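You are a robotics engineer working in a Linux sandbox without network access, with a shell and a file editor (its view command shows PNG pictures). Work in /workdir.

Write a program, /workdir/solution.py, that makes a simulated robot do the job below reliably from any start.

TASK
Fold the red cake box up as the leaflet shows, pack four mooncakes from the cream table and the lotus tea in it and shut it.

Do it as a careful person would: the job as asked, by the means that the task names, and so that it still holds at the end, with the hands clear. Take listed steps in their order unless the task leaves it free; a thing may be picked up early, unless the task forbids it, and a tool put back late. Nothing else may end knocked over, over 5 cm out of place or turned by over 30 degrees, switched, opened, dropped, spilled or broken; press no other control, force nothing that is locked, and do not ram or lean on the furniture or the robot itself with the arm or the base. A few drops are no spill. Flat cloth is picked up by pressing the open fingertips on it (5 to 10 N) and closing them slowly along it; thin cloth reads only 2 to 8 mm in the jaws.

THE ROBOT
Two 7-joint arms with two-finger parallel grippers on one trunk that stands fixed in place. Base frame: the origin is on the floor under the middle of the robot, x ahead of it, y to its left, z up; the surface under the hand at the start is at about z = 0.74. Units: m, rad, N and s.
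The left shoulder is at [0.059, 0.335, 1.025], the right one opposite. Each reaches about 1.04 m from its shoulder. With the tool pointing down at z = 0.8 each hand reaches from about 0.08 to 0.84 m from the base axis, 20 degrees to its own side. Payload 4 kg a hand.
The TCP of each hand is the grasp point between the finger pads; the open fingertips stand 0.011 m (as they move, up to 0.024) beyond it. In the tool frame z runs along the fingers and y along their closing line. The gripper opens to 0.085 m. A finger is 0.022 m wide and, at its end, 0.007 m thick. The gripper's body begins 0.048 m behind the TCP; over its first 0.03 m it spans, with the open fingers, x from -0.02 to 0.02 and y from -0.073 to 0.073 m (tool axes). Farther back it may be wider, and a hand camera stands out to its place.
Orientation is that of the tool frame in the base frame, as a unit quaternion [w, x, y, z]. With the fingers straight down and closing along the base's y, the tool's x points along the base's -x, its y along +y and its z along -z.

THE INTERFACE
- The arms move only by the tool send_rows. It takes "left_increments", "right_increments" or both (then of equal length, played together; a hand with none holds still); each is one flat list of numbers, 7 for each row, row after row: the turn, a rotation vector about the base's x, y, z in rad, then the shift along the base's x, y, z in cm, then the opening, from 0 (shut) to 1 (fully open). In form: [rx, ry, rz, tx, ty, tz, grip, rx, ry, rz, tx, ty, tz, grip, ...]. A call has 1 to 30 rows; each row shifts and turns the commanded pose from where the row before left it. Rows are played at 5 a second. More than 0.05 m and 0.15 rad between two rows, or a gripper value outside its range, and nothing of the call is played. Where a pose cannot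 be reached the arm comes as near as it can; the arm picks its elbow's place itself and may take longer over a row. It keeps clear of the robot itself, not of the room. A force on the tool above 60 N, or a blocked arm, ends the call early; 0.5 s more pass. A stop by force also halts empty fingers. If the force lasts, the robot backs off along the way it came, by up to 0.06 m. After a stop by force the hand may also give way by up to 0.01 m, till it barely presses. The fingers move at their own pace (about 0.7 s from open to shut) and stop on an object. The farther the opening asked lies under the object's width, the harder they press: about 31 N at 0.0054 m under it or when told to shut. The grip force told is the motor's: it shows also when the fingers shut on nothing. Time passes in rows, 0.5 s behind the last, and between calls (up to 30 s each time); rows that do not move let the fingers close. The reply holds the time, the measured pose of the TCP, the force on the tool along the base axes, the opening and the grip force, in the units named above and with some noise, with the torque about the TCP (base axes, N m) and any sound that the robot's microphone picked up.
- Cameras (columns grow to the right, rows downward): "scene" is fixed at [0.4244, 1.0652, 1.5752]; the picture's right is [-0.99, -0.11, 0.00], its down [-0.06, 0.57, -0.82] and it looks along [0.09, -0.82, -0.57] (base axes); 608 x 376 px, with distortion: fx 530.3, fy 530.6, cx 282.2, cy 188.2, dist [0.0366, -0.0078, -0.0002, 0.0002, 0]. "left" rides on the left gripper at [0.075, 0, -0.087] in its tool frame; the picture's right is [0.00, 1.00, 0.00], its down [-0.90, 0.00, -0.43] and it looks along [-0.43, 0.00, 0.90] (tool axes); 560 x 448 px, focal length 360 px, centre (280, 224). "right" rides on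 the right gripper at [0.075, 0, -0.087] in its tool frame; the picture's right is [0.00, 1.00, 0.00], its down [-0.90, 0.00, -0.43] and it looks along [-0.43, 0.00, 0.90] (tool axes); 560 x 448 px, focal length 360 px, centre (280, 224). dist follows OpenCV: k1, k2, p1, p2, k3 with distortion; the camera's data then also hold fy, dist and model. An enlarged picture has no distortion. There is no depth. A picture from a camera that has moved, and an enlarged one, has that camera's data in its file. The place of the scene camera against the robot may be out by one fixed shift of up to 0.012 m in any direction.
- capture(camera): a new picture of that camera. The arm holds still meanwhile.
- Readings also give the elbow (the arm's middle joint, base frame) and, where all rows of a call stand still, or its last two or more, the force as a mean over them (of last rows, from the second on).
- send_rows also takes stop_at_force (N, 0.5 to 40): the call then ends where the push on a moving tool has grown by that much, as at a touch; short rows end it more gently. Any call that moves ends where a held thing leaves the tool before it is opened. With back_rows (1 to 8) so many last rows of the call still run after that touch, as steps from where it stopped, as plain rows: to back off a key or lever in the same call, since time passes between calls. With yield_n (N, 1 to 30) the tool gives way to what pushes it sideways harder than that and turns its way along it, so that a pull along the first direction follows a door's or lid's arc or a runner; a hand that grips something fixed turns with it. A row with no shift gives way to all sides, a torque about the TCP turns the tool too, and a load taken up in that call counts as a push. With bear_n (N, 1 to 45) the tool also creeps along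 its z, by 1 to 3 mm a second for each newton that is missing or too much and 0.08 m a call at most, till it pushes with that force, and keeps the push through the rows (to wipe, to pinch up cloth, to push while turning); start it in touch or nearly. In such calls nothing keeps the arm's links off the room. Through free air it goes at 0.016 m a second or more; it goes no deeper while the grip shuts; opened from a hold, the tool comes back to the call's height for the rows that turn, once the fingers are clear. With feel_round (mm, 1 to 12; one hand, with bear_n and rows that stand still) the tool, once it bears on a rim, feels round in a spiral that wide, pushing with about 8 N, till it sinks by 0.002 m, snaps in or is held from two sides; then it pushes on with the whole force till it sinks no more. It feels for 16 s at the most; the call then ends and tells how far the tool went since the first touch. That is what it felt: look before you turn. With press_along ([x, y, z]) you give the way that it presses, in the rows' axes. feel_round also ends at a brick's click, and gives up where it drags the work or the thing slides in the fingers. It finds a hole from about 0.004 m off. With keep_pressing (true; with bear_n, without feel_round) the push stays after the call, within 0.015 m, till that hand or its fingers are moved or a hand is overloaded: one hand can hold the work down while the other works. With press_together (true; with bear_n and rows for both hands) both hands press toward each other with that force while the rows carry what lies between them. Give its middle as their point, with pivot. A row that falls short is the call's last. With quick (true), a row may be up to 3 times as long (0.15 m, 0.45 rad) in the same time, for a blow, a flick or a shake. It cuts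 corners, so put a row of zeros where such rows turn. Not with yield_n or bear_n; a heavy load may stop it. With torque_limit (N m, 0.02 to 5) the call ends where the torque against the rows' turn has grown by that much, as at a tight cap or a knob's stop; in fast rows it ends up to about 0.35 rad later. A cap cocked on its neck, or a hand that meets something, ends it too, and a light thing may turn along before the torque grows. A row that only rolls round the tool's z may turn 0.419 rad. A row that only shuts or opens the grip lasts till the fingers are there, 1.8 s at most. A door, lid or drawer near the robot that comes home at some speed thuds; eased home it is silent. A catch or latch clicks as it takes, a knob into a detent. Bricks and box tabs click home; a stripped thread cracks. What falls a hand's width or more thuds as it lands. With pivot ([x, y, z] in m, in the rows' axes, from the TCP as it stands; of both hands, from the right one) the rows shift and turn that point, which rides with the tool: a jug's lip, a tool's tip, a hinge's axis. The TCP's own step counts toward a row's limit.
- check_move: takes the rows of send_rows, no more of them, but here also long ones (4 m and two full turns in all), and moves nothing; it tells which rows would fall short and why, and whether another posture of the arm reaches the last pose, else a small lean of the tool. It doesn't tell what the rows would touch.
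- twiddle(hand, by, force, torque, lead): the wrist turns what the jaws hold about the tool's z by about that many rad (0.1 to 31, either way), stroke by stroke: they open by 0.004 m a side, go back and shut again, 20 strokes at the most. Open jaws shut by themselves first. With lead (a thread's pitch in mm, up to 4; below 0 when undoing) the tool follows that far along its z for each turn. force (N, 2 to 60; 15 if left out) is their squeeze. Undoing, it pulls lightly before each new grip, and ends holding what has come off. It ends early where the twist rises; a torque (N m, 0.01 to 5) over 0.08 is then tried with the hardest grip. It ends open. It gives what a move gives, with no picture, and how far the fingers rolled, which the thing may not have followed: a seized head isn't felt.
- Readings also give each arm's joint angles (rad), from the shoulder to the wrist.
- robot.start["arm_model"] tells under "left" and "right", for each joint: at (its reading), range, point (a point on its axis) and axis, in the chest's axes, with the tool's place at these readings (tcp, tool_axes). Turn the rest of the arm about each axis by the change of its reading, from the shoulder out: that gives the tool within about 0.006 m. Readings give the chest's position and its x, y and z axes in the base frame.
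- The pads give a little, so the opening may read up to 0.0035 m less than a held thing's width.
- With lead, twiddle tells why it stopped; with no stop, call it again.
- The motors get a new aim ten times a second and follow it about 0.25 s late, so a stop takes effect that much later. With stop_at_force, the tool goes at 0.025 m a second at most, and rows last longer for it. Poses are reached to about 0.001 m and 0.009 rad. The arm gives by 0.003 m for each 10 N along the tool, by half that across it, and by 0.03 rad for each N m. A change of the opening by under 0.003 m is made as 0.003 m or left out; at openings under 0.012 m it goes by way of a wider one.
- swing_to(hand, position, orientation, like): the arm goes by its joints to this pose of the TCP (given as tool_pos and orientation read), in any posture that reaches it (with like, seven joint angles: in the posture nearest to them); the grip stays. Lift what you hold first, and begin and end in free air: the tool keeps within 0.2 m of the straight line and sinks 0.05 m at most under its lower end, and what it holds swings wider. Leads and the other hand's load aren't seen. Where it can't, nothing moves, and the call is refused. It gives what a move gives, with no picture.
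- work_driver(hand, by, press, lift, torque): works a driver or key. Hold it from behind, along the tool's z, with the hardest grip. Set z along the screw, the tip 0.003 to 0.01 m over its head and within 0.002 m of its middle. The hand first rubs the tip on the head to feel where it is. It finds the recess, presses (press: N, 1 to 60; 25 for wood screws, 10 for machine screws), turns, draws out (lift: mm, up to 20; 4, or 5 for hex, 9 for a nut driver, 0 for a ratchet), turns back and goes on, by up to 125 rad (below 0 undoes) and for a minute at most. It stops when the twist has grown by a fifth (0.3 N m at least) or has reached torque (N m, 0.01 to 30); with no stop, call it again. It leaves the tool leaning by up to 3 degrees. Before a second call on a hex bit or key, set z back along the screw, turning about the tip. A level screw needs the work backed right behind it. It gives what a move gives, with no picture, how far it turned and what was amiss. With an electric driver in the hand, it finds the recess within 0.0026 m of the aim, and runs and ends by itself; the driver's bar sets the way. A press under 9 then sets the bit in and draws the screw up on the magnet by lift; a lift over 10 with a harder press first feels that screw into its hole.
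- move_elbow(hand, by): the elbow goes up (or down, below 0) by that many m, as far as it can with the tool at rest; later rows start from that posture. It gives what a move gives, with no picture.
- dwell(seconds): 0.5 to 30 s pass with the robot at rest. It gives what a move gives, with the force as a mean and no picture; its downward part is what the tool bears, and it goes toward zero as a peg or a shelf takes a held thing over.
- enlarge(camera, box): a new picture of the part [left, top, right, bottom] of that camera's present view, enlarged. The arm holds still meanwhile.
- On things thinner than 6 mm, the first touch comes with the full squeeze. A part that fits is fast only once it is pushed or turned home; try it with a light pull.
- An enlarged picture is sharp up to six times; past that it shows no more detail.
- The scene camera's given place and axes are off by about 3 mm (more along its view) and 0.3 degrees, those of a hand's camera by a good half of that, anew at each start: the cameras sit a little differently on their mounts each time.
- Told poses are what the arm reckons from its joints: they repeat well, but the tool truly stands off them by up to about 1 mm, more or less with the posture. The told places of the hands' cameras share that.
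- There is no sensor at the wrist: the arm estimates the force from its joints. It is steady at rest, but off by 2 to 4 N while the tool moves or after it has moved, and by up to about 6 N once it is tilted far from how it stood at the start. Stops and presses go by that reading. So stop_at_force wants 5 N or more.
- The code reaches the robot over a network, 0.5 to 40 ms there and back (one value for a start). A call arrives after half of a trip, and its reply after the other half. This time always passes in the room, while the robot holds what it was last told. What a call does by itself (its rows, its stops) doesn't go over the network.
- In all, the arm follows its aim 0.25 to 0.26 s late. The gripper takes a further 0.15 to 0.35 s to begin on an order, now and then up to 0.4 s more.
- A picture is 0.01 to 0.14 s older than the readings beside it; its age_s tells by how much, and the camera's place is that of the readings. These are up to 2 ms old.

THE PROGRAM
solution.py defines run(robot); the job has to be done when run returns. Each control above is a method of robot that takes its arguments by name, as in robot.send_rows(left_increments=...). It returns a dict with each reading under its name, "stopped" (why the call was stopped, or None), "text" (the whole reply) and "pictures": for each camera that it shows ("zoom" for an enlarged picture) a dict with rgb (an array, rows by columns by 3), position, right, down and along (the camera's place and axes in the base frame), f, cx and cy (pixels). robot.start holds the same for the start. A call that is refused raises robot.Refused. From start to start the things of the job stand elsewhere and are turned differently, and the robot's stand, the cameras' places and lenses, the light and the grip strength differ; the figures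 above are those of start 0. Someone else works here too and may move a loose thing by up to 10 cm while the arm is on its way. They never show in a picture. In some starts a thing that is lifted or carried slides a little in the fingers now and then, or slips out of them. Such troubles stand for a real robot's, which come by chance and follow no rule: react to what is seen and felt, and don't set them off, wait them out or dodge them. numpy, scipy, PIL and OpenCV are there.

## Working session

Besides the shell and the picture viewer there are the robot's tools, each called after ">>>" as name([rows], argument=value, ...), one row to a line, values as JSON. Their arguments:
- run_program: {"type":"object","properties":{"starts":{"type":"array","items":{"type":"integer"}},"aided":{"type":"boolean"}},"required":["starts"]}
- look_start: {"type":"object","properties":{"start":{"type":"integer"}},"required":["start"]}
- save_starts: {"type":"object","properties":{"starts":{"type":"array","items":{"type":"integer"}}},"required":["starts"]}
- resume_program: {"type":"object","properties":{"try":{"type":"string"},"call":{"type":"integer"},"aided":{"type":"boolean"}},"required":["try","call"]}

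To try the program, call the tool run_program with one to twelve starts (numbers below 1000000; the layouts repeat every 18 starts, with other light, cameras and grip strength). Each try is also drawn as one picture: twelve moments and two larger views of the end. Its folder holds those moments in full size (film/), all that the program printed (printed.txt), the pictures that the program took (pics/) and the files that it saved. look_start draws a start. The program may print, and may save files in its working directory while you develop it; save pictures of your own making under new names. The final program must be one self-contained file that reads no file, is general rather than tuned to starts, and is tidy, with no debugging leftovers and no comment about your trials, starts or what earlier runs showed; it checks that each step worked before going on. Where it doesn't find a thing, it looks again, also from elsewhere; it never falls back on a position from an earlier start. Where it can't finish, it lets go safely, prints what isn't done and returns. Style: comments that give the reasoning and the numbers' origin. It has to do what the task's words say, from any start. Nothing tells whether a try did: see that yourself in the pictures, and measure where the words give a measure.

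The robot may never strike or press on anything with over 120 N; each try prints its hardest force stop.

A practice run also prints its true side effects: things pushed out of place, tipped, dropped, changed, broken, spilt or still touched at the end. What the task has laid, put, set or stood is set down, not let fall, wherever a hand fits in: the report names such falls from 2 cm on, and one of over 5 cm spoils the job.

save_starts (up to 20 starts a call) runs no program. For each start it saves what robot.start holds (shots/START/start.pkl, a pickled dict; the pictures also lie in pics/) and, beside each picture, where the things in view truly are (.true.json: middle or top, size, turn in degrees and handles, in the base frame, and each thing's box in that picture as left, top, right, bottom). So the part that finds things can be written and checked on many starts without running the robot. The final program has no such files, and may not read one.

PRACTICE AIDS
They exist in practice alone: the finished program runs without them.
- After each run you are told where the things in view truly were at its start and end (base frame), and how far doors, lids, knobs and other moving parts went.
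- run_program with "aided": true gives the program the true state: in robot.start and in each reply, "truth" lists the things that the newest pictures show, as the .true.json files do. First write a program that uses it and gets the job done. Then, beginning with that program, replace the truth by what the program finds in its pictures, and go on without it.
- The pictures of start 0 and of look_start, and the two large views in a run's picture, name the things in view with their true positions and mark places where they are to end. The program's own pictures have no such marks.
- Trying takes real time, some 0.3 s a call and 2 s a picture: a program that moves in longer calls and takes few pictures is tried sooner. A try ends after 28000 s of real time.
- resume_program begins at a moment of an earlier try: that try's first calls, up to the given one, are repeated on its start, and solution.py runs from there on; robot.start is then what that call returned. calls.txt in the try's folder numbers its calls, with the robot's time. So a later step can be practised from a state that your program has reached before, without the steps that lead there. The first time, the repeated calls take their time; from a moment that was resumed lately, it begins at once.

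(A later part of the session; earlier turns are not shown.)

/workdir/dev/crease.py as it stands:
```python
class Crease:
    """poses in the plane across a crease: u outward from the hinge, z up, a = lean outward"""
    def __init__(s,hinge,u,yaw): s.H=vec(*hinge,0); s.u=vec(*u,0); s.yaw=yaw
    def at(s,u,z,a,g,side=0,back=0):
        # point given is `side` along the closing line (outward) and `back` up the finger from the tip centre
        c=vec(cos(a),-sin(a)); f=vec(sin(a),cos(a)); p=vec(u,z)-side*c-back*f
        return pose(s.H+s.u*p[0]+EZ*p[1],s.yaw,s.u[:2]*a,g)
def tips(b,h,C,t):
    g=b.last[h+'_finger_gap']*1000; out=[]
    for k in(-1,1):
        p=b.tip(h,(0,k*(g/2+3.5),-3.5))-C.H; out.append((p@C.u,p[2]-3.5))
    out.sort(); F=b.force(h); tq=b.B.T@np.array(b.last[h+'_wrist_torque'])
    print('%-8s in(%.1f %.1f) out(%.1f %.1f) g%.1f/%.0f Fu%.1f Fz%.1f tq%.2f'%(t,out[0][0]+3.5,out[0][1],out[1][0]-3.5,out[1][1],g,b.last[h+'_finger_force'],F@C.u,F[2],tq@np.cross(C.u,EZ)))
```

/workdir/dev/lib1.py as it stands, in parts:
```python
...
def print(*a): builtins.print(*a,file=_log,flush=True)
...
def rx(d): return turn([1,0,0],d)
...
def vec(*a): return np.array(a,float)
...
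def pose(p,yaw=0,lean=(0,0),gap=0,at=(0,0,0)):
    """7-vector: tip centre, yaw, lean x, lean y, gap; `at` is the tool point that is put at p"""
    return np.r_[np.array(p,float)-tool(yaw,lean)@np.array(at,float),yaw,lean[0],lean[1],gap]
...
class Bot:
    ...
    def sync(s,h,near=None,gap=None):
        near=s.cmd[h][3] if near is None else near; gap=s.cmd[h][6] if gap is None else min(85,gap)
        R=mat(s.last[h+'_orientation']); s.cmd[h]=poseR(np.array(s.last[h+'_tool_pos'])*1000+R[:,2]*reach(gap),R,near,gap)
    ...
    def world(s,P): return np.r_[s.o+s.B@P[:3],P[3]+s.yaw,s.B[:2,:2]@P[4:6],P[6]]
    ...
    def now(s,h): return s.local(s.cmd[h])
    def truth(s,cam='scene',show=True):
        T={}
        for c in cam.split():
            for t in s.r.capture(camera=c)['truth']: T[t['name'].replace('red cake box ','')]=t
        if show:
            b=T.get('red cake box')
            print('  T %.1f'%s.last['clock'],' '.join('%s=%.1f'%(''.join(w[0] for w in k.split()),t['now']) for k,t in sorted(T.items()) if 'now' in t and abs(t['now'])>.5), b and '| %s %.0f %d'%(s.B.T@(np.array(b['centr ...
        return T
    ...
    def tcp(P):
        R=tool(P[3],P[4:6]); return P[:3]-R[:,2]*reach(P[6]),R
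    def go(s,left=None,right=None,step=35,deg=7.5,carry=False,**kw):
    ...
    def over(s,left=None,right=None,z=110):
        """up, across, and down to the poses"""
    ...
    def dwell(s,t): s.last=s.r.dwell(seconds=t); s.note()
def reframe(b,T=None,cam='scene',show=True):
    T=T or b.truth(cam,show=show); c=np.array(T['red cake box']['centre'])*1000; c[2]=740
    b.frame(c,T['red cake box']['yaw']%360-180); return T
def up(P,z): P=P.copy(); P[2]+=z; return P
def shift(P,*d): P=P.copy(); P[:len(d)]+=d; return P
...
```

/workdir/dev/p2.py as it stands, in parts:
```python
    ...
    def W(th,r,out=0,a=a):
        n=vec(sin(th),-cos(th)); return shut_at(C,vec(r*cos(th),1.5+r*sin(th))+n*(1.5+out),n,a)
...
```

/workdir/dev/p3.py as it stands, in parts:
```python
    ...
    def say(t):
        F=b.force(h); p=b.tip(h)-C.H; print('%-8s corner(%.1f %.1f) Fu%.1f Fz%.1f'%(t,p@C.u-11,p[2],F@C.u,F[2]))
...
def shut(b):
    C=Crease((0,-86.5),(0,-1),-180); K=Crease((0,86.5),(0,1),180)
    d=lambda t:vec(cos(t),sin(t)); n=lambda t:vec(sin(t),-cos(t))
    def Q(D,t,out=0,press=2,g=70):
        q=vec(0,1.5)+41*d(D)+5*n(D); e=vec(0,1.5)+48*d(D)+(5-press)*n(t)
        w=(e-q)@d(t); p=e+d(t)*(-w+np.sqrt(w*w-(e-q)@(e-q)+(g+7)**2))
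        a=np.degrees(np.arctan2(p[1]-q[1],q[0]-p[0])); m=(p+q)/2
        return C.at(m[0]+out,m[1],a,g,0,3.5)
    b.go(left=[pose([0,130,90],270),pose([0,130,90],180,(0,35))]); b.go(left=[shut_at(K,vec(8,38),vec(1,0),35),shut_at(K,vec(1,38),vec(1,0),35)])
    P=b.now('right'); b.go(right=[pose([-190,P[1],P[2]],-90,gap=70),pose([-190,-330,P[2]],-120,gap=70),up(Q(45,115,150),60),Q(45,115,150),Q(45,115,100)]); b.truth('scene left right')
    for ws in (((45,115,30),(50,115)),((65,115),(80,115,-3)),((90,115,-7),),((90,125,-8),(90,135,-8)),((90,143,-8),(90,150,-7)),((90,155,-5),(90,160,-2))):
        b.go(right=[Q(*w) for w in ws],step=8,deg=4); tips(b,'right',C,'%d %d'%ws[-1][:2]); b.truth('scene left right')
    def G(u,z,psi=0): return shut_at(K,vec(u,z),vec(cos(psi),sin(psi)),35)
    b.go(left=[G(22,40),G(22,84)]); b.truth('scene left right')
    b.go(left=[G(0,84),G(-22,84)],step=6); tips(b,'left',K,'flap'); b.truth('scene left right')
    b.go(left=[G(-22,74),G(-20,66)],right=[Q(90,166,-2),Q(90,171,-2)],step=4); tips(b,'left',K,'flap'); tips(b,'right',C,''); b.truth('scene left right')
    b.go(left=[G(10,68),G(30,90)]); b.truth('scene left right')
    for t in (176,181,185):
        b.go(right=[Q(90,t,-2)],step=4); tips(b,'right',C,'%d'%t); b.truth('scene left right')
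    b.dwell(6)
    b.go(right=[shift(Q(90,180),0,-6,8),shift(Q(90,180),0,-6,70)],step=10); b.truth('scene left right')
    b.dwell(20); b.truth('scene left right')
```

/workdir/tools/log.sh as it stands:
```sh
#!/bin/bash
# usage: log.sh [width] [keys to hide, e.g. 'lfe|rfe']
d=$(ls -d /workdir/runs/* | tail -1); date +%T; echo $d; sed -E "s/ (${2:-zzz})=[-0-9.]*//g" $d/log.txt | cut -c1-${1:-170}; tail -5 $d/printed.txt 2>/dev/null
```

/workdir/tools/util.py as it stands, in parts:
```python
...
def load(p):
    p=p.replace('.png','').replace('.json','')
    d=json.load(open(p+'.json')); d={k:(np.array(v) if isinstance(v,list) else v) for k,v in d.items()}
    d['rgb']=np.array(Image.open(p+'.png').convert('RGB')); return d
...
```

```bash
cd /workdir && tools/log.sh 220; tail -16 runs/037_start11/calls.txt; ls runs/037_start11/pics | tail -12
```

```text
00:11:32
/workdir/runs/037_start11
  T 411.6 iw=86.9 llw=101.8 lf=69.4 rbe=92.7 rlw=94.7 rs=91.5 wt=92.2 | [526.  54. 742.] 2 0
pin [ -5.6   1.6 -17.3] t=418.7 l [44.7 19.8  6.5] F[-0.7  0.1 26.5] g41.6/4
  T 418.7 iw=86.9 llw=101.8 lf=69.4 rbe=92.7 rlw=94.7 rs=91.5 wt=92.2 | [ 1. -0.  1.] 0 0
grip      t=428.1 r [-101.  -184.1   15.4] F[-3.  -0.1 -0.5] g3.3/17
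t60       t=431.0 r [-101.  -125.1   92. ] F[-3.7 -1.6 -2.8] g3.3/18
  T 431.0 bw=59.3 fw=89.4 iw=86.9 lbe=89.5 llw=101.8 ls=90.1 l=-2.8 lf=69.4 rbe=92.7 rlw=90.6 rs=91.5 wt=92.2 | [0. 0. 1.] 0 0
t78       t=432.4 r [-101.3  -94.9   99.4] F[-3.5 -3.5 -1.3] g3.3/17
  T 432.4 bw=77.4 fw=89.4 iw=86.9 lbe=89.5 ls=90.1 l=-3.2 lf=69.4 rbe=92.7 rlw=91.0 rs=91.5 wt=92.2 | [0. 0. 1.] 0 0
  T 442.8 bw=31.7 fw=89.4 iw=86.9 lbe=89.5 ls=90.1 l=-0.6 rbe=92.7 rlw=90.4 rs=91.5 wt=92.2 | [0. 0. 1.] 1 0
   !! t=444.0 ['stopped in row 3 (left hand): the held thing left the tool; the commanded pose is now the measured one']
  T 444.8 bw=31.7 fw=89.4 iw=86.9 lbe=89.5 ls=90.1 l=-0.6 lf=69.4 rbe=92.7 rlw=90.4 wt=92.2 | [0. 0. 1.] 1 0
  T 459.1 bw=29.3 fw=89.4 iw=86.9 llw=101.8 ls=90.1 lf=102.1 rlw=90.4 rs=91.5 wt=92.2 | [ 4.5  9.8 15. ] 1 9
   !! t=461.6 ['stopped in row 10 (right hand): the force on the tool passed its limit at 65 N (the readings are from after the stop); the commanded pose is now the measured one']
    ~~~~^^^^^^^^^^^^^^^^^^^^^^^^^^^^^^^^^^^^^^^^
  File "solution.py", line 90, in go
    if not carry: raise RuntimeError('stopped')
                  ^^^^^^^^^^^^^^^^^^^^^^^^^^^^^
RuntimeError: stopped
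307 442.8 s capture
308 442.9 s capture
309 442.9 s capture
310 444.0 s send_rows
311 444.8 s send_rows
312 444.8 s capture
313 444.8 s capture
314 444.9 s capture
315 449.6 s send_rows
316 451.1 s send_rows
317 455.6 s send_rows
318 459.1 s send_rows
319 459.1 s capture
320 459.2 s capture
321 459.2 s capture
322 461.6 s send_rows
354_scene.json
354_scene.png
355_left.json
355_left.png
356_right.json
356_right.png
361_scene.json
361_scene.png
362_left.json
362_left.png
363_right.json
363_right.png
```

View /workdir/runs/037_start11/film.png

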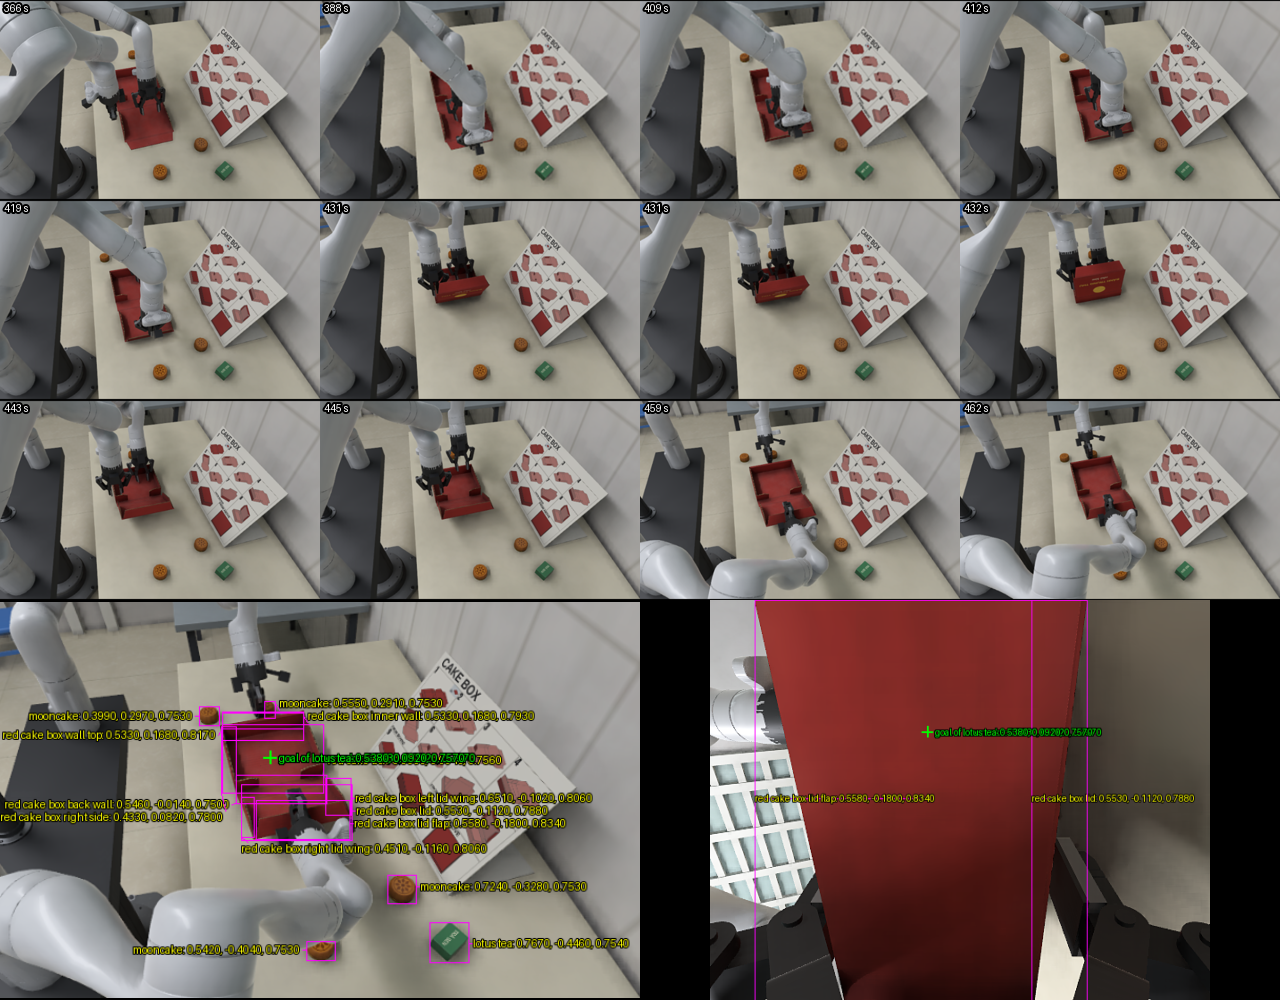

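```bash
cd /workdir && cat > dev/s9.py <<'E'
def check(b,**W):
    args={}
    for h,w in W.items():
        flat=[]; p0,R0=b.tcp(b.cmd[h])
        for P in w:
            p,R=b.tcp(b.world(P)); flat+=[*Rot.from_matrix(R@R0.T).as_rotvec(),*(p-p0)/10,P[6]/85]; p0,R0=p,R
        args[h+'_increments']=[float(v) for v in flat]
    return b.r.check_move(**args)['text']
def run(robot):
    b=Bot(robot); b.sync('left',270,60); b.sync('right',-270,0); T=reframe(b,cam='scene left')
    b.go(right=[pose([0,-350,100],-270),pose([0,-250,100],-90)])
    for px,py,ln,wx,lx in ((45,20,(0,24),-100,0),(45,20,(0,28),-100,0),(60,20,(0,26),-100,0),(60,20,(10,26),-100,0),(45,20,(0,26),-100,-12),(60,20,(10,26),-100,-12),(-45,20,(0,26),100,0),(-60,20,(-10,26),100,0)):
        b.go(left=[pose([px,py,60],270,ln,40)])
        H=vec(0,-86.5,1.5); p0=vec(wx,-184.5,15.5)
        G=lambda t,a:pose(H+rx(-t)@(p0-H)+EZ*55,-90,(lx,a),0)
        t=check(b,right=[G(0,-30),G(40,-5),G(78,20),G(86,25),G(92,30),G(92,35),G(92,40),G(92,45),G(92,50)])
        print(px,py,ln,wx,lx,t[:230])
E
cat dev/lib1.py dev/crease.py dev/p1.py dev/p2.py dev/p3.py dev/s9.py > solution.py
```

```text
(no output)
```

>>> resume_program(try="036_start11", call=284, aided=true)

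```text
start 11: the program ran to its end; ended at 427 s after 19 calls; force stops 0; side effects: none; picture: runs/038_start11/film.png
truly, at the start (base frame, m): red cake box middle [0.522, 0.049, 0.741], turned -177.0 degrees; mooncake middle [0.542, -0.404, 0.753], turned 138.0 degrees; red cake box inside top [0.522, 0.047, 0.743], turned -177.0 degrees; mooncake middle [0.399, 0.297, 0.753], turned -57.0 degrees; mooncake middle [0.724, -0.328, 0.753], turned -159.0 degrees; mooncake middle [0.555, 0.291, 0.753], turned -59.0 degrees; lotus tea middle [0.767, -0.446, 0.754], turned -152.0 degrees; red cake box front wall middle [0.516, 0.159, 0.741], turned to -0.0 degrees (shut 90.0, open 0.0); red cake box wall top middle [0.515, 0.187, 0.741], turned to -0.0 degrees (shut 90.0, open 0.0); red cake box inner wall middle [0.514, 0.213, 0.741], turned to -0.0 degrees (shut 90.0, open 0.0); red cake box left front ear middle [0.647, 0.168, 0.741], turned to -0.0 degrees (shut 90.0, open 0.0); red cake box left side middle [0.653, 0.055, 0.741], turned to 0.0 degrees (shut 90.0, open 0.0); red cake box right front ear middle [0.386, 0.154, 0.741], turned to -0.0 degrees (shut 90.0, open 0.0); red cake box right side middle [0.392, 0.042, 0.741], turned to 0.0 degrees (shut 90.0, open 0.0); red cake box back wall middle [0.528, -0.062, 0.741], turned to -0.0 degrees (shut 90.0, open 0.0); red cake box left back ear middle [0.658, -0.055, 0.741], turned to 0.0 degrees (shut 90.0, open 0.0)
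truly, at the end (base frame, m): red cake box middle [0.526, 0.054, 0.742], turned -178.0 degrees; mooncake middle [0.542, -0.404, 0.753], turned 138.0 degrees; red cake box inside top [0.527, 0.052, 0.743], turned -178.0 degrees; mooncake middle [0.399, 0.297, 0.753], turned -57.0 degrees; mooncake middle [0.724, -0.328, 0.753], turned -159.0 degrees; mooncake middle [0.555, 0.291, 0.753], turned -59.0 degrees; lotus tea middle [0.767, -0.446, 0.754], turned -152.0 degrees; red cake box right side middle [0.421, 0.05, 0.766], turned to 91.5 degrees (shut 90.0, open 0.0); red cake box wall top middle [0.523, 0.138, 0.789], turned to 92.2 degrees (shut 90.0, open 0.0); red cake box inner wall middle [0.523, 0.134, 0.766], turned to 86.9 degrees (shut 90.0, open 0.0); red cake box lid flap middle [0.539, -0.25, 0.76], turned to 69.4 degrees (shut 90.0, open 0.0); red cake box lid middle [0.535, -0.162, 0.741], turned to 0.0 degrees (shut 90.0, open 0.0); red cake box right back ear middle [0.451, -0.031, 0.765], turned to 92.7 degrees (shut 90.0, open 0.0); red cake box left lid wing middle [0.634, -0.161, 0.76], turned to 101.8 degrees (shut 90.0, open 0.0); red cake box right lid wing middle [0.435, -0.169, 0.76], turned to 94.7 degrees (shut 90.0, open 0.0); red cake box back wall middle [0.531, -0.057, 0.742], turned to -0.0 degrees (shut 90.0, open 0.0)
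truly, parts that move: red cake box front wall turns from 90 (shut) to 0 (open) degrees: -0 at the start, -0 to -0 on the way, -0 at the end; red cake box wall top turns from 90 (shut) to 0 (open) degrees: -0 at the start, -0 to 92.2 on the way, 92.2 at the end; red cake box inner wall turns from 90 (shut) to 0 (open) degrees: -0 at the start, -0 to 86.9 on the way, 86.9 at the end; red cake box left front ear turns from 90 (shut) to 0 (open) degrees: -0 at the start, -0 to -0 on the way, -0 at the end; red cake box left side turns from 90 (shut) to 0 (open) degrees: 0 at the start, 0 to 0 on the way, 0 at the end; red cake box right front ear turns from 90 (shut) to 0 (open) degrees: -0 at the start, -0 to -0 on the way, -0 at the end; red cake box right side turns from 90 (shut) to 0 (open) degrees: 0 at the start, 0 to 91.5 on the way, 91.5 at the end; red cake box back wall turns from 90 (shut) to 0 (open) degrees: -0 at the start, -0 to -0 on the way, -0 at the end
```

```bash
cd /workdir && tools/log.sh 280
```

```text
00:15:00
/workdir/runs/038_start11
  T 411.6 iw=86.9 llw=101.8 lf=69.4 rbe=92.7 rlw=94.7 rs=91.5 wt=92.2 | [526.  54. 742.] 2 0
45 20 (0, 24) -100 0 right hand would fall short: row 4, 5, 6, 7, 8, 9 (row 4: the arm would meet the other arm; short by 0.007 m and 0.035 rad; another posture of the arm reaches the last pose)
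45 20 (0, 28) -100 0 right hand would fall short: row 5, 6, 7, 8, 9 (row 5: the arm would meet the other arm; short by 0.01 m and 0.07 rad; no clear posture reaches the last pose from here; it does with the tool turned by [0.192, -0.105, 0.14] rad abo
60 20 (0, 26) -100 0 right hand would fall short: row 5, 6, 7, 8, 9 (row 5: the arm would meet the other arm; short by 0.013 m and 0.087 rad; another posture of the arm reaches the last pose)
60 20 (10, 26) -100 0 right hand would fall short: row 4, 5, 6, 7, 8, 9 (row 4: the arm would meet the other arm; short by 0.007 m and 0.035 rad; another posture of the arm reaches the last pose)
45 20 (0, 26) -100 -12 every row is in reach
60 20 (10, 26) -100 -12 right hand would fall short: row 5 (row 5: the arm would meet the other arm; short by 0.008 m and 0.052 rad; another posture of the arm reaches the last pose)
-45 20 (0, 26) 100 0 right hand would fall short: row 4, 5, 6, 7, 8, 9 (row 4: joint 4 at its end (1 is at the shoulder); short by 0.006 m and 0.035 rad; no clear posture reaches the last pose from here; it does with the tool turned by [0.384, -0.227,
-60 20 (-10, 26) 100 0 right hand would fall short: row 4, 5, 6, 7, 8, 9 (row 4: joint 4 at its end (1 is at the shoulder); short by 0.006 m and 0.035 rad; no clear posture reaches the last pose from here; it does with the tool turned by [0.384, -0.227,
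```

```bash
cd /workdir && python3 - <<'E'
s=open('dev/p3.py').read()
a=s.index("    P=b.now('right'); b.go(right=[pose([-190"); z=s.index("    def G(u,z,psi=0)")
s=s[:a]+'''    def U(s,D,t,a,out=0,g=70):
        p=vec(0,1.5)+48*d(D)+s*d(t)+(5+out)*n(t); return C.at(p[0],p[1],a,g,-(g+7)/2,3.5)
    A=U(150,27,27,68); b.go(right=[shift(A,0,-70,110),shift(A,0,-60,0),A]); b.truth('scene left right')
    b.go(right=[U(140,36,48,68),U(125,42,68,70),U(100,48,92,70)],step=14); tips(b,'right',C,'lifted'); b.truth('scene left right')
    for ws in (((45,115),),((65,116),(80,118,-3)),((90,120,-7),),((90,128,-8),(90,135,-8)),((90,143,-8),(90,150,-7)),((90,155,-5),(90,160,-2))):
        b.go(right=[Q(*w) for w in ws],step=8,deg=4); tips(b,'right',C,'%d %d'%ws[-1][:2]); b.truth('scene left right')
'''+s[z:]
s+='''def carry(b,h,name,p,yaw,ask,w,to,yaw2,via=()):
    for k in range(3):
        P=pose([p[0],p[1],5],yaw,gap=w+22); b.over(**{h:P},z=70); Q=P.copy(); Q[6]=ask; b.go(**{h:[Q,Q,Q]}); b.say('grip',h)
        E=pose([to[0],to[1],8],yaw2,gap=ask)
        ok=b.go(**{h:[up(Q,58)]+[pose([*v,63],yaw2,gap=ask) for v in via]+[up(E,55)]},carry=True,step=25); b.say('carry',h)
        if ok: break
        N=b.now(h); N[6]=w+22; N[2]=70; b.go(**{h:[N,up(N,40)]}); b.dwell(1)
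        c=[b.B.T@(np.array(t['centre'])*1000-b.o) for t in b.r.capture(camera=h)['truth'] if t['name']==name]; print('slip',c)
        p=min(c,key=lambda c:np.hypot(*(c-N[:3])[:2]))
    b.go(**{h:[up(E,8),up(E,3),up(E,0)]},carry=True,step=15); b.say('down',h)
    E=E.copy(); E[6]=w+6; b.go(**{h:[E,E,up(E,62)]})
    print([np.round(b.B.T@(np.array(t['centre'])*1000-b.o)).tolist() for t in b.r.capture(camera=h)['truth'] if t['name']==name])
'''
open('dev/p3.py','w').write(s)
open('dev/s9.py','w').write('''def run(robot):
    b=Bot(robot); b.sync('left',270,40); b.sync('right',-90,32); T=reframe(b,cam='scene left')
    L=lambda x,y:b.B.T@(vec(x,y,740)-b.o)
    b.go(left=[pose([45,30,100],270,gap=40),pose([0,150,90],270)],right=[up(b.now('right'),90),pose([0,-330,220],-90)])
    carry(b,'left','mooncake',L(399,297),270,46.5,52,(-53,34),270)
    carry(b,'left','mooncake',L(555,291),270,46.5,52,(53,34),270)
    b.go(left=[pose([0,300,100],270)],right=[pose([0,-450,200],-90)])
    carry(b,'right','mooncake',L(542,-404),-90,46.5,52,(-53,-38),-90,[(-190,-400),(-190,-38)])
    b.go(right=[pose([0,-38,200],-90,gap=70),pose([200,-380,200],-90,gap=70)])
    carry(b,'right','mooncake',L(724,-328),-90,46.5,52,(53,-38),-90,[(190,-300),(190,-38)])
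    b.go(right=[pose([0,-38,200],-90,gap=70),pose([200,-480,200],-152,gap=70)])
    carry(b,'right','lotus tea',L(767,-446),-152-b.yaw,36.5,40,(0,-2),-180,[(170,-350),(170,-2)])
    b.go(right=[pose([0,0,200],-180,gap=70),pose([0,-300,200],-180,gap=70)]); reframe(b,cam='scene right left')
    shut(b)
''')
E
cat dev/lib1.py dev/crease.py dev/p1.py dev/p2.py dev/p3.py dev/s9.py > solution.py
```

```text
(no output)
```

>>> resume_program(try="037_start11", call=314, aided=true)

```text
start 11: the program crashed; ended at 524 s after 48 calls; force stops 0; side effects: none; picture: runs/039_start11/film.png
truly, at the start (base frame, m): red cake box middle [0.522, 0.049, 0.741], turned -177.0 degrees; mooncake middle [0.542, -0.404, 0.753], turned 138.0 degrees; red cake box inside top [0.522, 0.047, 0.743], turned -177.0 degrees; mooncake middle [0.399, 0.297, 0.753], turned -57.0 degrees; mooncake middle [0.724, -0.328, 0.753], turned -159.0 degrees; mooncake middle [0.555, 0.291, 0.753], turned -59.0 degrees; lotus tea middle [0.767, -0.446, 0.754], turned -152.0 degrees; red cake box front wall middle [0.516, 0.159, 0.741], turned to -0.0 degrees (shut 90.0, open 0.0); red cake box wall top middle [0.515, 0.187, 0.741], turned to -0.0 degrees (shut 90.0, open 0.0); red cake box inner wall middle [0.514, 0.213, 0.741], turned to -0.0 degrees (shut 90.0, open 0.0); red cake box left front ear middle [0.647, 0.168, 0.741], turned to -0.0 degrees (shut 90.0, open 0.0); red cake box left side middle [0.653, 0.055, 0.741], turned to 0.0 degrees (shut 90.0, open 0.0); red cake box right front ear middle [0.386, 0.154, 0.741], turned to -0.0 degrees (shut 90.0, open 0.0); red cake box right side middle [0.392, 0.042, 0.741], turned to 0.0 degrees (shut 90.0,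 open 0.0); red cake box back wall middle [0.528, -0.062, 0.741], turned to -0.0 degrees (shut 90.0, open 0.0); red cake box left back ear middle [0.658, -0.055, 0.741], turned to 0.0 degrees (shut 90.0, open 0.0)
truly, at the end (base frame, m): red cake box middle [0.544, 0.313, 0.741], turned 174.0 degrees; mooncake middle [0.494, 0.348, 0.756], turned -66.0 degrees; red cake box inside top [0.544, 0.311, 0.743], turned 174.0 degrees; mooncake middle [0.602, 0.339, 0.756], turned -69.0 degrees; mooncake middle [0.542, -0.405, 0.753], turned 138.0 degrees; mooncake middle [0.706, -0.39, 0.753], turned -160.0 degrees; lotus tea middle [0.767, -0.446, 0.754], turned -152.0 degrees; red cake box wall top middle [0.553, 0.396, 0.789], turned to 92.2 degrees (shut 90.0, open 0.0); red cake box inner wall middle [0.553, 0.392, 0.766], turned to 86.9 degrees (shut 90.0, open 0.0); red cake box front wall middle [0.554, 0.399, 0.766], turned to 89.4 degrees (shut 90.0, open 0.0); red cake box right side middle [0.439, 0.324, 0.766], turned to 91.5 degrees (shut 90.0, open 0.0); red cake box left lid wing middle [0.62, 0.103, 0.813], turned to 101.7 degrees (shut 90.0, open 0.0); red cake box left side middle [0.65, 0.301, 0.766], turned to 90.0 degrees (shut 90.0, open 0.0); red cake box back wall middle [0.533, 0.205, 0.752], turned to 25.6 degrees (shut 90.0, open 0.0); red cake box left back ear middle [0.614, 0.221, 0.765], turned to 89.0 degrees (shut 90.0, open 0.0); box leaflet middle [0.891, -0.138, 0.873], turned -86.0 degrees
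truly, parts that move: red cake box front wall turns from 90 (shut) to 0 (open) degrees: -0 at the start, -0 to 89.4 on the way, 89.4 at the end; red cake box wall top turns from 90 (shut) to 0 (open) degrees: -0 at the start, -0 to 92.2 on the way, 92.2 at the end; red cake box inner wall turns from 90 (shut) to 0 (open) degrees: -0 at the start, -0 to 86.9 on the way, 86.9 at the end; red cake box left front ear turns from 90 (shut) to 0 (open) degrees: -0 at the start, -0 to -0 on the way, -0 at the end; red cake box left side turns from 90 (shut) to 0 (open) degrees: 0 at the start, 0 to 90.1 on the way, 90 at the end; red cake box right front ear turns from 90 (shut) to 0 (open) degrees: -0 at the start, -0 to -0 on the way, -0 at the end; red cake box right side turns from 90 (shut) to 0 (open) degrees: 0 at the start, 0 to 91.5 on the way, 91.5 at the end; red cake box back wall turns from 90 (shut) to 0 (open) degrees: -0 at the start, -0 to 77.5 on the way, 25.6 at the end
Traceback (most recent call last):
  File "solution.py", line 323, in run
    carry(b,'right','mooncake',L(724,-328),-90,46.5,52,(53,-38),-90,[(190,-300),(190,-38)])
    ~~~~~^^^^^^^^^^^^^^^^^^^^^^^^^^^^^^^^^^^^^^^^^^^^^^^^^^^^^^^^^^^^^^^^^^^^^^^^^^^^^^^^^^
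  File "solution.py", line 308, in carry
    N=b.now(h); N[6]=w+22; N[2]=70; b.go(**{h:[N,up(N,40)]}); b.dwell(1)
                                    ~~~~^^^^^^^^^^^^^^^^^^^^
  File "solution.py", line 90, in go
    if not carry: raise RuntimeError('stopped')
                  ^^^^^^^^^^^^^^^^^^^^^^^^^^^^^
RuntimeError: stopped
```

```bash
cd /workdir && tools/log.sh 220 'fw|iw|wt|lbe|rbe'
```

```text
00:19:41
/workdir/runs/039_start11
  T 444.9 bw=31.7 ls=90.1 l=-0.6 lf=69.4 rlw=90.4 rs=91.5 | [527.  54. 741.] 3 0
grip      t=451.9 l [-114.4  248.8    5.7] F[0.8 1.3 2.4] g47.5/4
carry     t=455.5 l [-52.3  34.9  62.3] F[2.5 1.8 1. ] g47.2/3
down      t=457.3 l [-51.8  35.1   8.7] F[2.9 1.4 5. ] g47.5/4
[[-50.0, 35.0, 16.0], [40.0, 235.0, 13.0], [177.0, -392.0, 13.0], [-9.0, -458.0, 13.0]]
grip      t=463.0 l [ 41.2 235.2   5.4] F[0.1 1.7 5.5] g47.5/4
   !! t=465.6 ['stopped in row 10 (left hand): the held thing left the tool; the commanded pose is now the measured one']
carry     t=465.6 l [50.  99.4 62.1] F[2.  0.9 1.4] g46.5/0
slip [array([-50.3,  34.7,  16. ]), array([ 47.3, 138.7,  13. ]), array([ 176.7, -391.8,   13. ]), array([  -9. , -458.2,   13. ])]
grip      t=472.5 l [ 47.1 139.1   6.2] F[1.9 0.3 3.6] g47.5/2
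carry     t=474.6 l [52.7 34.7 63.3] F[ 3.5  0.9 -1.3] g47.5/2
down      t=476.3 l [52.6 34.5  8.9] F[0.9 2.3 5.2] g47.5/2
[[-50.0, 35.0, 16.0], [54.0, 35.0, 16.0], [177.0, -392.0, 13.0], [-9.0, -458.0, 13.0]]
grip      t=483.8 r [  -9.2 -458.6    6.2] F[-0.3 -0.2 -0.3] g47.2/4
   !! t=485.2 ['stopped in row 5 (right hand): the held thing left the tool; the commanded pose is now the measured one']
carry     t=485.2 r [ -38.5 -449.8   64. ] F[-1.1  0.6  1.3] g46.9/0
slip [array([-50.3,  34.7,  16. ]), array([53.9, 35.2, 16. ]), array([  -8.9, -457.2,   13. ]), array([ 176.7, -391.8,   13. ])]
grip      t=491.0 r [  -8.6 -457.1    5.9] F[-1.6  1.3  3.2] g46.9/8
   !! t=492.1 ['stopped in row 3 (right hand): the held thing left the tool; the commanded pose is now the measured one']
carry     t=492.1 r [  -8.9 -457.1   59.2] F[ 0.   0.6 -1.4] g46.9/0
slip [array([-50.3,  34.7,  16. ]), array([53.9, 35.2, 16. ]), array([  -8. , -458.2,   13. ]), array([ 176.7, -391.8,   13. ])]
grip      t=497.6 r [  -7.9 -458.5    5.9] F[0.2 1.1 0.9] g47.2/4
   !! t=499.1 ['stopped in row 5 (right hand): the held thing left the tool; the commanded pose is now the measured one']
carry     t=499.1 r [ -43.5 -446.8   63.2] F[-0.5 -0.2  0.7] g46.5/0
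slip [array([-50.3,  34.7,  16. ]), array([53.9, 35.2, 16. ]), array([  -9. , -459.2,   13. ]), array([ 176.7, -391.8,   13. ])]
down      t=509.6 r [-52.5 -36.3   6.6] F[-0.3  0.2  1.5] g47.2/0
[[-18.0, 295.0, 16.0], [90.0, 281.0, 16.0], [-9.0, -459.0, 13.0], [177.0, -392.0, 13.0]]
grip      t=518.2 r [ 176.7 -390.     3.9] F[-0.4 -0.5 -0.1] g46.5/0
   !! t=522.3 ['right hand out of reach, approached as far as the arm can: row 17 (row 17: joint 4 at its end (1 is at the shoulder); short by 0.024 m and 0.0 rad)']
carry     t=522.3 r [189.2 -84.1  61.4] F[-1.7  0.9  0.9] g46.5/0
   !! t=523.6 ['right hand out of reach, approached as far as the arm can: row 3 (row 3: joint 4 at its end (1 is at the shoulder); short by 0.02 m and 0.0 rad)']
                                    ~~~~^^^^^^^^^^^^^^^^^^^^
  File "solution.py", line 90, in go
    if not carry: raise RuntimeError('stopped')
                  ^^^^^^^^^^^^^^^^^^^^^^^^^^^^^
RuntimeError: stopped
```

```bash
cd /workdir && grep -E "^(grip|carry|down|   !!|\[\[)" runs/034_start11/log.txt | cut -c1-150; python3 - <<'E'
import json,glob,numpy as np
for i in range(18):
    T={}
    for f in glob.glob(f'shots/{i}/pics/*.true.json'):
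        for t in json.load(open(f))['things']:
            c=t.get('centre') or t.get('top')
            T[(t['name'],round(c[0],2),round(c[1],2))]=t
    s=''
    for k,t in sorted(T.items()):
        if k[0] in('mooncake','lotus tea','red cake box','box leaflet'):
            s+=' %s(%.0f,%.0f%s)'%({'mooncake':'c','lotus tea':'T','red cake box':'B','box leaflet':'L'}[k[0]],t['centre'][0]*1000,t['centre'][1]*1000,'' if k[0]=='mooncake' else ',%.0f'%(t['yaw']%360-180))
    print(i,s)
E
cat shots/0/pics/000_scene.true.json | head -c 1500
```

```text
   !! t=410.6 ['stopped in row 4 (left hand): the held thing left the tool; the commanded pose is now the measured one']
   !! t=442.2 ['stopped in row 3 (left hand): the held thing left the tool; the commanded pose is now the measured one']
grip      t=449.4 l [-118.2  246.5    5.6] F[1.3 0.9 0.6] g47.2/4
   !! t=451.0 ['stopped in row 7 (left hand): the held thing left the tool; the commanded pose is now the measured one']
carry     t=451.0 l [-96.7 174.4  63.3] F[1.5 1.8 0.5] g46.5/0
down      t=451.0 l [-96.7 174.4  63.3] F[1.5 1.8 0.5] g46.5/0
[[-109.0, 212.0, 13.0], [185.0, -390.0, 13.0], [-0.0, -459.0, 13.0]]
grip      t=457.9 l [ 37.4 235.    5.6] F[ 2.  -0.2  0.2] g47.5/3
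carry     t=461.5 l [52.8 35.  63.2] F[ 2.1  0.  -1.7] g47.5/2
   !! t=463.1 ['stopped in row 6 (left hand): the held thing left the tool; the commanded pose is now the measured one']
down      t=463.1 l [53.7 35.2  9.5] F[2.  0.5 3.8] g47.5/2
[[-109.0, 212.0, 13.0], [54.0, 39.0, 13.0], [185.0, -390.0, 13.0], [-0.0, -459.0, 13.0]]
grip      t=471.4 r [   1.1 -457.6    5.4] F[-1.6 -0.9  3.8] g47.9/4
carry     t=479.2 r [-51.1 -37.4  60.9] F[-0.9  0.6 -1.1] g47.5/3
down      t=480.9 r [-50.  -36.   10.3] F[ 0.3 -0.6  8.3] g47.5/3
[[-109.0, 212.0, 13.0], [54.0, 39.0, 13.0], [-54.0, -38.0, 17.0], [185.0, -390.0, 13.0]]
   !! t=485.3 ['right hand out of reach, approached as far as the arm can: row 10 (row 10: joint 4 at its end (1 is at the shoulder); short by 0.019 m
0  T(708,-171,95) c(463,234) c(484,-451) c(596,363) c(672,-312) B(470,-36,-2)
1  T(668,-224,-31) c(403,312) c(499,341) c(562,-398) c(728,-348) B(528,14,-31)
2  T(763,-411,-140) c(381,288) c(475,-367) c(529,374) c(594,-320) B(515,61,-22)
3  T(750,-257,-77) c(460,339) c(477,-378) c(580,302) c(617,-411) B(489,15,21)
4  T(822,-330,-75) c(439,343) c(713,-195) c(710,326) c(855,-206) B(594,80,-32)
5  T(747,-263,-75) c(509,-358) c(573,379) c(656,-351) c(701,313) B(583,47,-5)
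6  T(770,-122,139) c(452,356) c(511,-370) c(567,366) c(840,-420) B(602,75,-7)
7  T(804,-154,-15) c(576,423) c(614,-274) c(719,397) c(790,-306) B(641,130,-14)
8  T(625,-208,106) c(391,360) c(530,-348) c(602,420) c(626,-343) B(483,101,-36)
9  T(725,-81,-25) c(418,347) c(500,-329) c(652,337) c(883,-294) B(546,74,-23)
10  T(849,-235,-174) c(424,387) c(647,-401) c(677,-285) c(693,317) B(572,63,13)
11  T(767,-446,28) c(399,297) c(542,-404) c(555,291) c(724,-328) B(522,49,3)
12  T(682,-356,-83) c(397,365) c(483,-370) c(479,355) c(595,-334) B(616,74,11)
13  T(741,-152,-56) c(417,453) c(616,-311) c(676,351) c(823,-209) B(607,79,-16)
14  T(813,-245,-95) c(454,453) c(577,444) c(597,-328) c(698,-118) B(541,159,-13)
15  T(694,-192,-59) c(406,-370) c(485,330) c(574,-369) c(620,336) B(485,26,-13)
16  T(808,-228,13) c(427,283) c(552,256) c(724,-419) c(736,-302) B(526,-33,3)
17  T(770,-187,-146) c(440,322) c(628,-399) c(732,393) c(783,-306) B(560,101,-2)
{"time_s": 0.0, "things": [{"name": "red cake box", "centre": [0.47, -0.036, 0.741], "size": [0.213, 0.173, 0.003], "yaw": 178.0, "tilt": 0, "foot_top_z": [0.74, 0.743], "box": [263, 185, 353, 231]}, {"name": "mooncake", "centre": [0.672, -0.312, 0.753], "size": [0.052, 0.052, 0.027], "yaw": 13.0, "tilt": 0, "foot_top_z": [0.74, 0.767], "box": [241, 138, 258, 153]}, {"name": "red cake box inside", "top": [0.47, -0.038, 0.743], "size": [0.186, 0.136], "yaw": 178.0}, {"name": "mooncake", "centre": [0.484, -0.451, 0.753], "size": [0.052, 0.052, 0.027], "yaw": -40.0, "tilt": 0, "foot_top_z": [0.74, 0.767], "box": [306, 120, 322, 135]}, {"name": "mooncake", "centre": [0.463, 0.234, 0.753], "size": [0.052, 0.052, 0.027], "yaw": -55.0, "tilt": 0, "foot_top_z": [0.74, 0.767], "box": [294, 265, 318, 290]}, {"name": "mooncake", "centre": [0.596, 0.363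, 0.753], "size": [0.052, 0.052, 0.027], "yaw": -36.0, "tilt": 0, "foot_top_z": [0.74, 0.767], "box": [222, 304, 248, 332]}, {"name": "lotus tea", "centre": [0.708, -0.171, 0.754], "size": [0.05, 0.04, 0.028], "yaw": -85.0, "tilt": 0, "foot_top_z": [0.74, 0.768], "box": [222, 161, 238, 179]}, {"name": "red cake box left lid wing", "centre": [0.583, -0.26, 0.741], "handles": [[0.596, -0.271, 0.741]], "moves": "turns", "axis": [-0.04, -1.0, 0.0], "pivot": [0.564, -0.256, 0.741], "now": 0.0, "shut_open": [90.0, 0.0], "box": [268, 148, 280, 175]}, {"name": "red cake box lid", "centre": [0.462, -0.252, 0.741], "moves": "turns", "axis": [-1.0, 0
```

```bash
cd /workdir && python3 - <<'E'
s=open('dev/p3.py').read()
s=s[:s.index('def carry')]
s+='''def carry(b,h,name,p,yaw,ask,w,to,yaw2,via=(),ln=(0,0)):
    for k in range(3):
        P=pose([p[0],p[1],5 if ln[0]==0 else 8],yaw,ln,gap=w+22); b.over(**{h:P},z=70); Q=P.copy(); Q[6]=ask; b.go(**{h:[Q,Q,Q]}); 
        R=[]
        for j in range(5): b.dwell(.5); R.append((b.last[h+'_finger_gap']*1000,b.last[h+'_finger_force']))
        print('ask',ask,np.array(R).T.tolist())
        E=pose([to[0],to[1],P[2]+3],yaw2,ln,gap=ask)
        ok=b.go(**{h:[up(Q,58)]+[pose([*v,63],yaw2,(-12,0),gap=ask) for v in via]+[up(E,55)]},carry=True,step=25); b.say('carry',h)
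        if ok: break
        N=b.now(h); N[6]=w+22; N[2]=70; b.go(**{h:[N,up(N,40)]}); b.dwell(1)
        c=[b.B.T@(np.array(t['centre'])*1000-b.o) for t in b.r.capture(camera=h)['truth']+b.r.capture(camera='scene')['truth'] if t['name']==name]
        p=min(c,key=lambda c:np.hypot(*(c-N[:3])[:2])); print('slip',p)
    else: raise RuntimeError
    b.go(**{h:[up(E,8),up(E,3),up(E,0)]},carry=True,step=15); b.say('down',h)
    E=E.copy(); E[6]=w+6; b.go(**{h:[E,E,up(E,62)]})
    print([np.round(b.B.T@(np.array(t['centre'])*1000-b.o)).tolist() for t in b.r.capture(camera=h)['truth'] if t['name']==name])
'''
open('dev/p3.py','w').write(s)
open('dev/s9.py','w').write('''def run(robot):
    b=Bot(robot); b.sync('left',270,40); b.sync('right',-90,32); T=reframe(b,cam='scene left')
    L=lambda x,y:b.B.T@(vec(x,y,740)-b.o)
    b.go(left=[pose([45,30,100],270,gap=40),pose([0,150,90],270)],right=[up(b.now('right'),90),pose([0,-330,220],-180)])
    carry(b,'left','mooncake',L(399,297),270,45.5,52,(-55,43),270)
    carry(b,'left','mooncake',L(555,291),270,43.5,52,(55,43),270)
    b.go(left=[pose([0,300,100],270)],right=[pose([0,-450,200],-180)])
    carry(b,'right','mooncake',L(542,-404),-180,44.5,52,(-60,-33),-180,[(150,-400),(150,-33)])
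    b.go(right=[pose([0,-38,190],-180,gap=70),pose([170,-380,190],-180,gap=70)])
    carry(b,'right','mooncake',L(724,-328),-180,45,52,(60,-33),-180,[(150,-300),(150,-33)])
    b.go(right=[pose([0,-38,190],-180,gap=70),pose([170,-480,190],-152,gap=70)])
    carry(b,'right','lotus tea',L(767,-446),-152-b.yaw,36,40,(0,2),-180,[(150,-350),(150,-2)])
    b.go(right=[pose([0,0,190],-180,gap=70),pose([0,-300,200],-180,gap=70)]); reframe(b,cam='scene right left')
    shut(b)
''')
E
cat dev/lib1.py dev/crease.py dev/p1.py dev/p2.py dev/p3.py dev/s9.py > solution.py
```

```text
(no output)
```

>>> resume_program(try="037_start11", call=314, aided=true)

```text
start 11: the program ran to its end; ended at 627 s after 153 calls; force stops 0; side effects: cake box lid is still touched; picture: runs/040_start11/film.png
truly, at the start (base frame, m): red cake box middle [0.522, 0.049, 0.741], turned -177.0 degrees; mooncake middle [0.542, -0.404, 0.753], turned 138.0 degrees; red cake box inside top [0.522, 0.047, 0.743], turned -177.0 degrees; mooncake middle [0.399, 0.297, 0.753], turned -57.0 degrees; mooncake middle [0.724, -0.328, 0.753], turned -159.0 degrees; mooncake middle [0.555, 0.291, 0.753], turned -59.0 degrees; lotus tea middle [0.767, -0.446, 0.754], turned -152.0 degrees; red cake box front wall middle [0.516, 0.159, 0.741], turned to -0.0 degrees (shut 90.0, open 0.0); red cake box wall top middle [0.515, 0.187, 0.741], turned to -0.0 degrees (shut 90.0, open 0.0); red cake box inner wall middle [0.514, 0.213, 0.741], turned to -0.0 degrees (shut 90.0, open 0.0); red cake box left front ear middle [0.647, 0.168, 0.741], turned to -0.0 degrees (shut 90.0, open 0.0); red cake box left side middle [0.653, 0.055, 0.741], turned to 0.0 degrees (shut 90.0,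 open 0.0); red cake box right front ear middle [0.386, 0.154, 0.741], turned to -0.0 degrees (shut 90.0, open 0.0); red cake box right side middle [0.392, 0.042, 0.741], turned to 0.0 degrees (shut 90.0, open 0.0); red cake box back wall middle [0.528, -0.062, 0.741], turned to -0.0 degrees (shut 90.0, open 0.0); red cake box left back ear middle [0.658, -0.055, 0.741], turned to 0.0 degrees (shut 90.0, open 0.0)
truly, at the end (base frame, m): red cake box middle [0.528, 0.061, 0.741], turned -177.0 degrees; mooncake middle [0.472, 0.1, 0.756], turned -57.0 degrees; red cake box inside top [0.528, 0.059, 0.743], turned -177.0 degrees; mooncake middle [0.582, 0.106, 0.756], turned -60.0 degrees; mooncake middle [0.469, 0.023, 0.756], turned 139.0 degrees; mooncake middle [0.588, 0.031, 0.756], turned -150.0 degrees; lotus tea middle [0.527, 0.061, 0.757], turned -176.0 degrees; red cake box lid middle [0.53, 0.021, 0.846], turned to 58.6 degrees (shut 90.0, open 0.0); red cake box wall top middle [0.523, 0.145, 0.789], turned to 92.1 degrees (shut 90.0, open 0.0); red cake box front wall middle [0.523, 0.148, 0.766], turned to 89.4 degrees (shut 90.0, open 0.0); red cake box inner wall middle [0.523, 0.141, 0.766], turned to 87.0 degrees (shut 90.0, open 0.0); red cake box back wall middle [0.533, -0.031, 0.765], turned to 76.4 degrees (shut 90.0, open 0.0); red cake box lid flap middle [0.526, 0.098, 0.899], turned to 56.2 degrees (shut 90.0, open 0.0); red cake box left lid wing middle [0.627, 0.042, 0.835], turned to 101.6 degrees (shut 90.0, open 0.0); red cake box right lid wing middle [0.427, 0.031, 0.835], turned to 90.4 degrees (shut 90.0, open 0.0); red cake box right back ear middle [0.453, -0.026, 0.765], turned to 90.8 degrees (shut 90.0, open 0.0)
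truly, parts that move: red cake box front wall turns from 90 (shut) to 0 (open) degrees: -0 at the start, -0 to 90.5 on the way, 89.4 at the end; red cake box wall top turns from 90 (shut) to 0 (open) degrees: -0 at the start, -0 to 92.2 on the way, 92.1 at the end; red cake box inner wall turns from 90 (shut) to 0 (open) degrees: -0 at the start, -0 to 87 on the way, 87 at the end; red cake box left front ear turns from 90 (shut) to 0 (open) degrees: -0 at the start, -0 to 89.6 on the way, 89.6 at the end; red cake box left side turns from 90 (shut) to 0 (open) degrees: 0 at the start, 0 to 90.1 on the way, 89.5 at the end; red cake box right front ear turns from 90 (shut) to 0 (open) degrees: -0 at the start, -0 to -0 on the way, -0 at the end; red cake box right side turns from 90 (shut) to 0 (open) degrees: 0 at the start, 0 to 91.5 on the way, 91.5 at the end; red cake box back wall turns from 90 (shut) to 0 (open) degrees: -0 at the start, -0 to 90.8 on the way, 76.4 at the end
```

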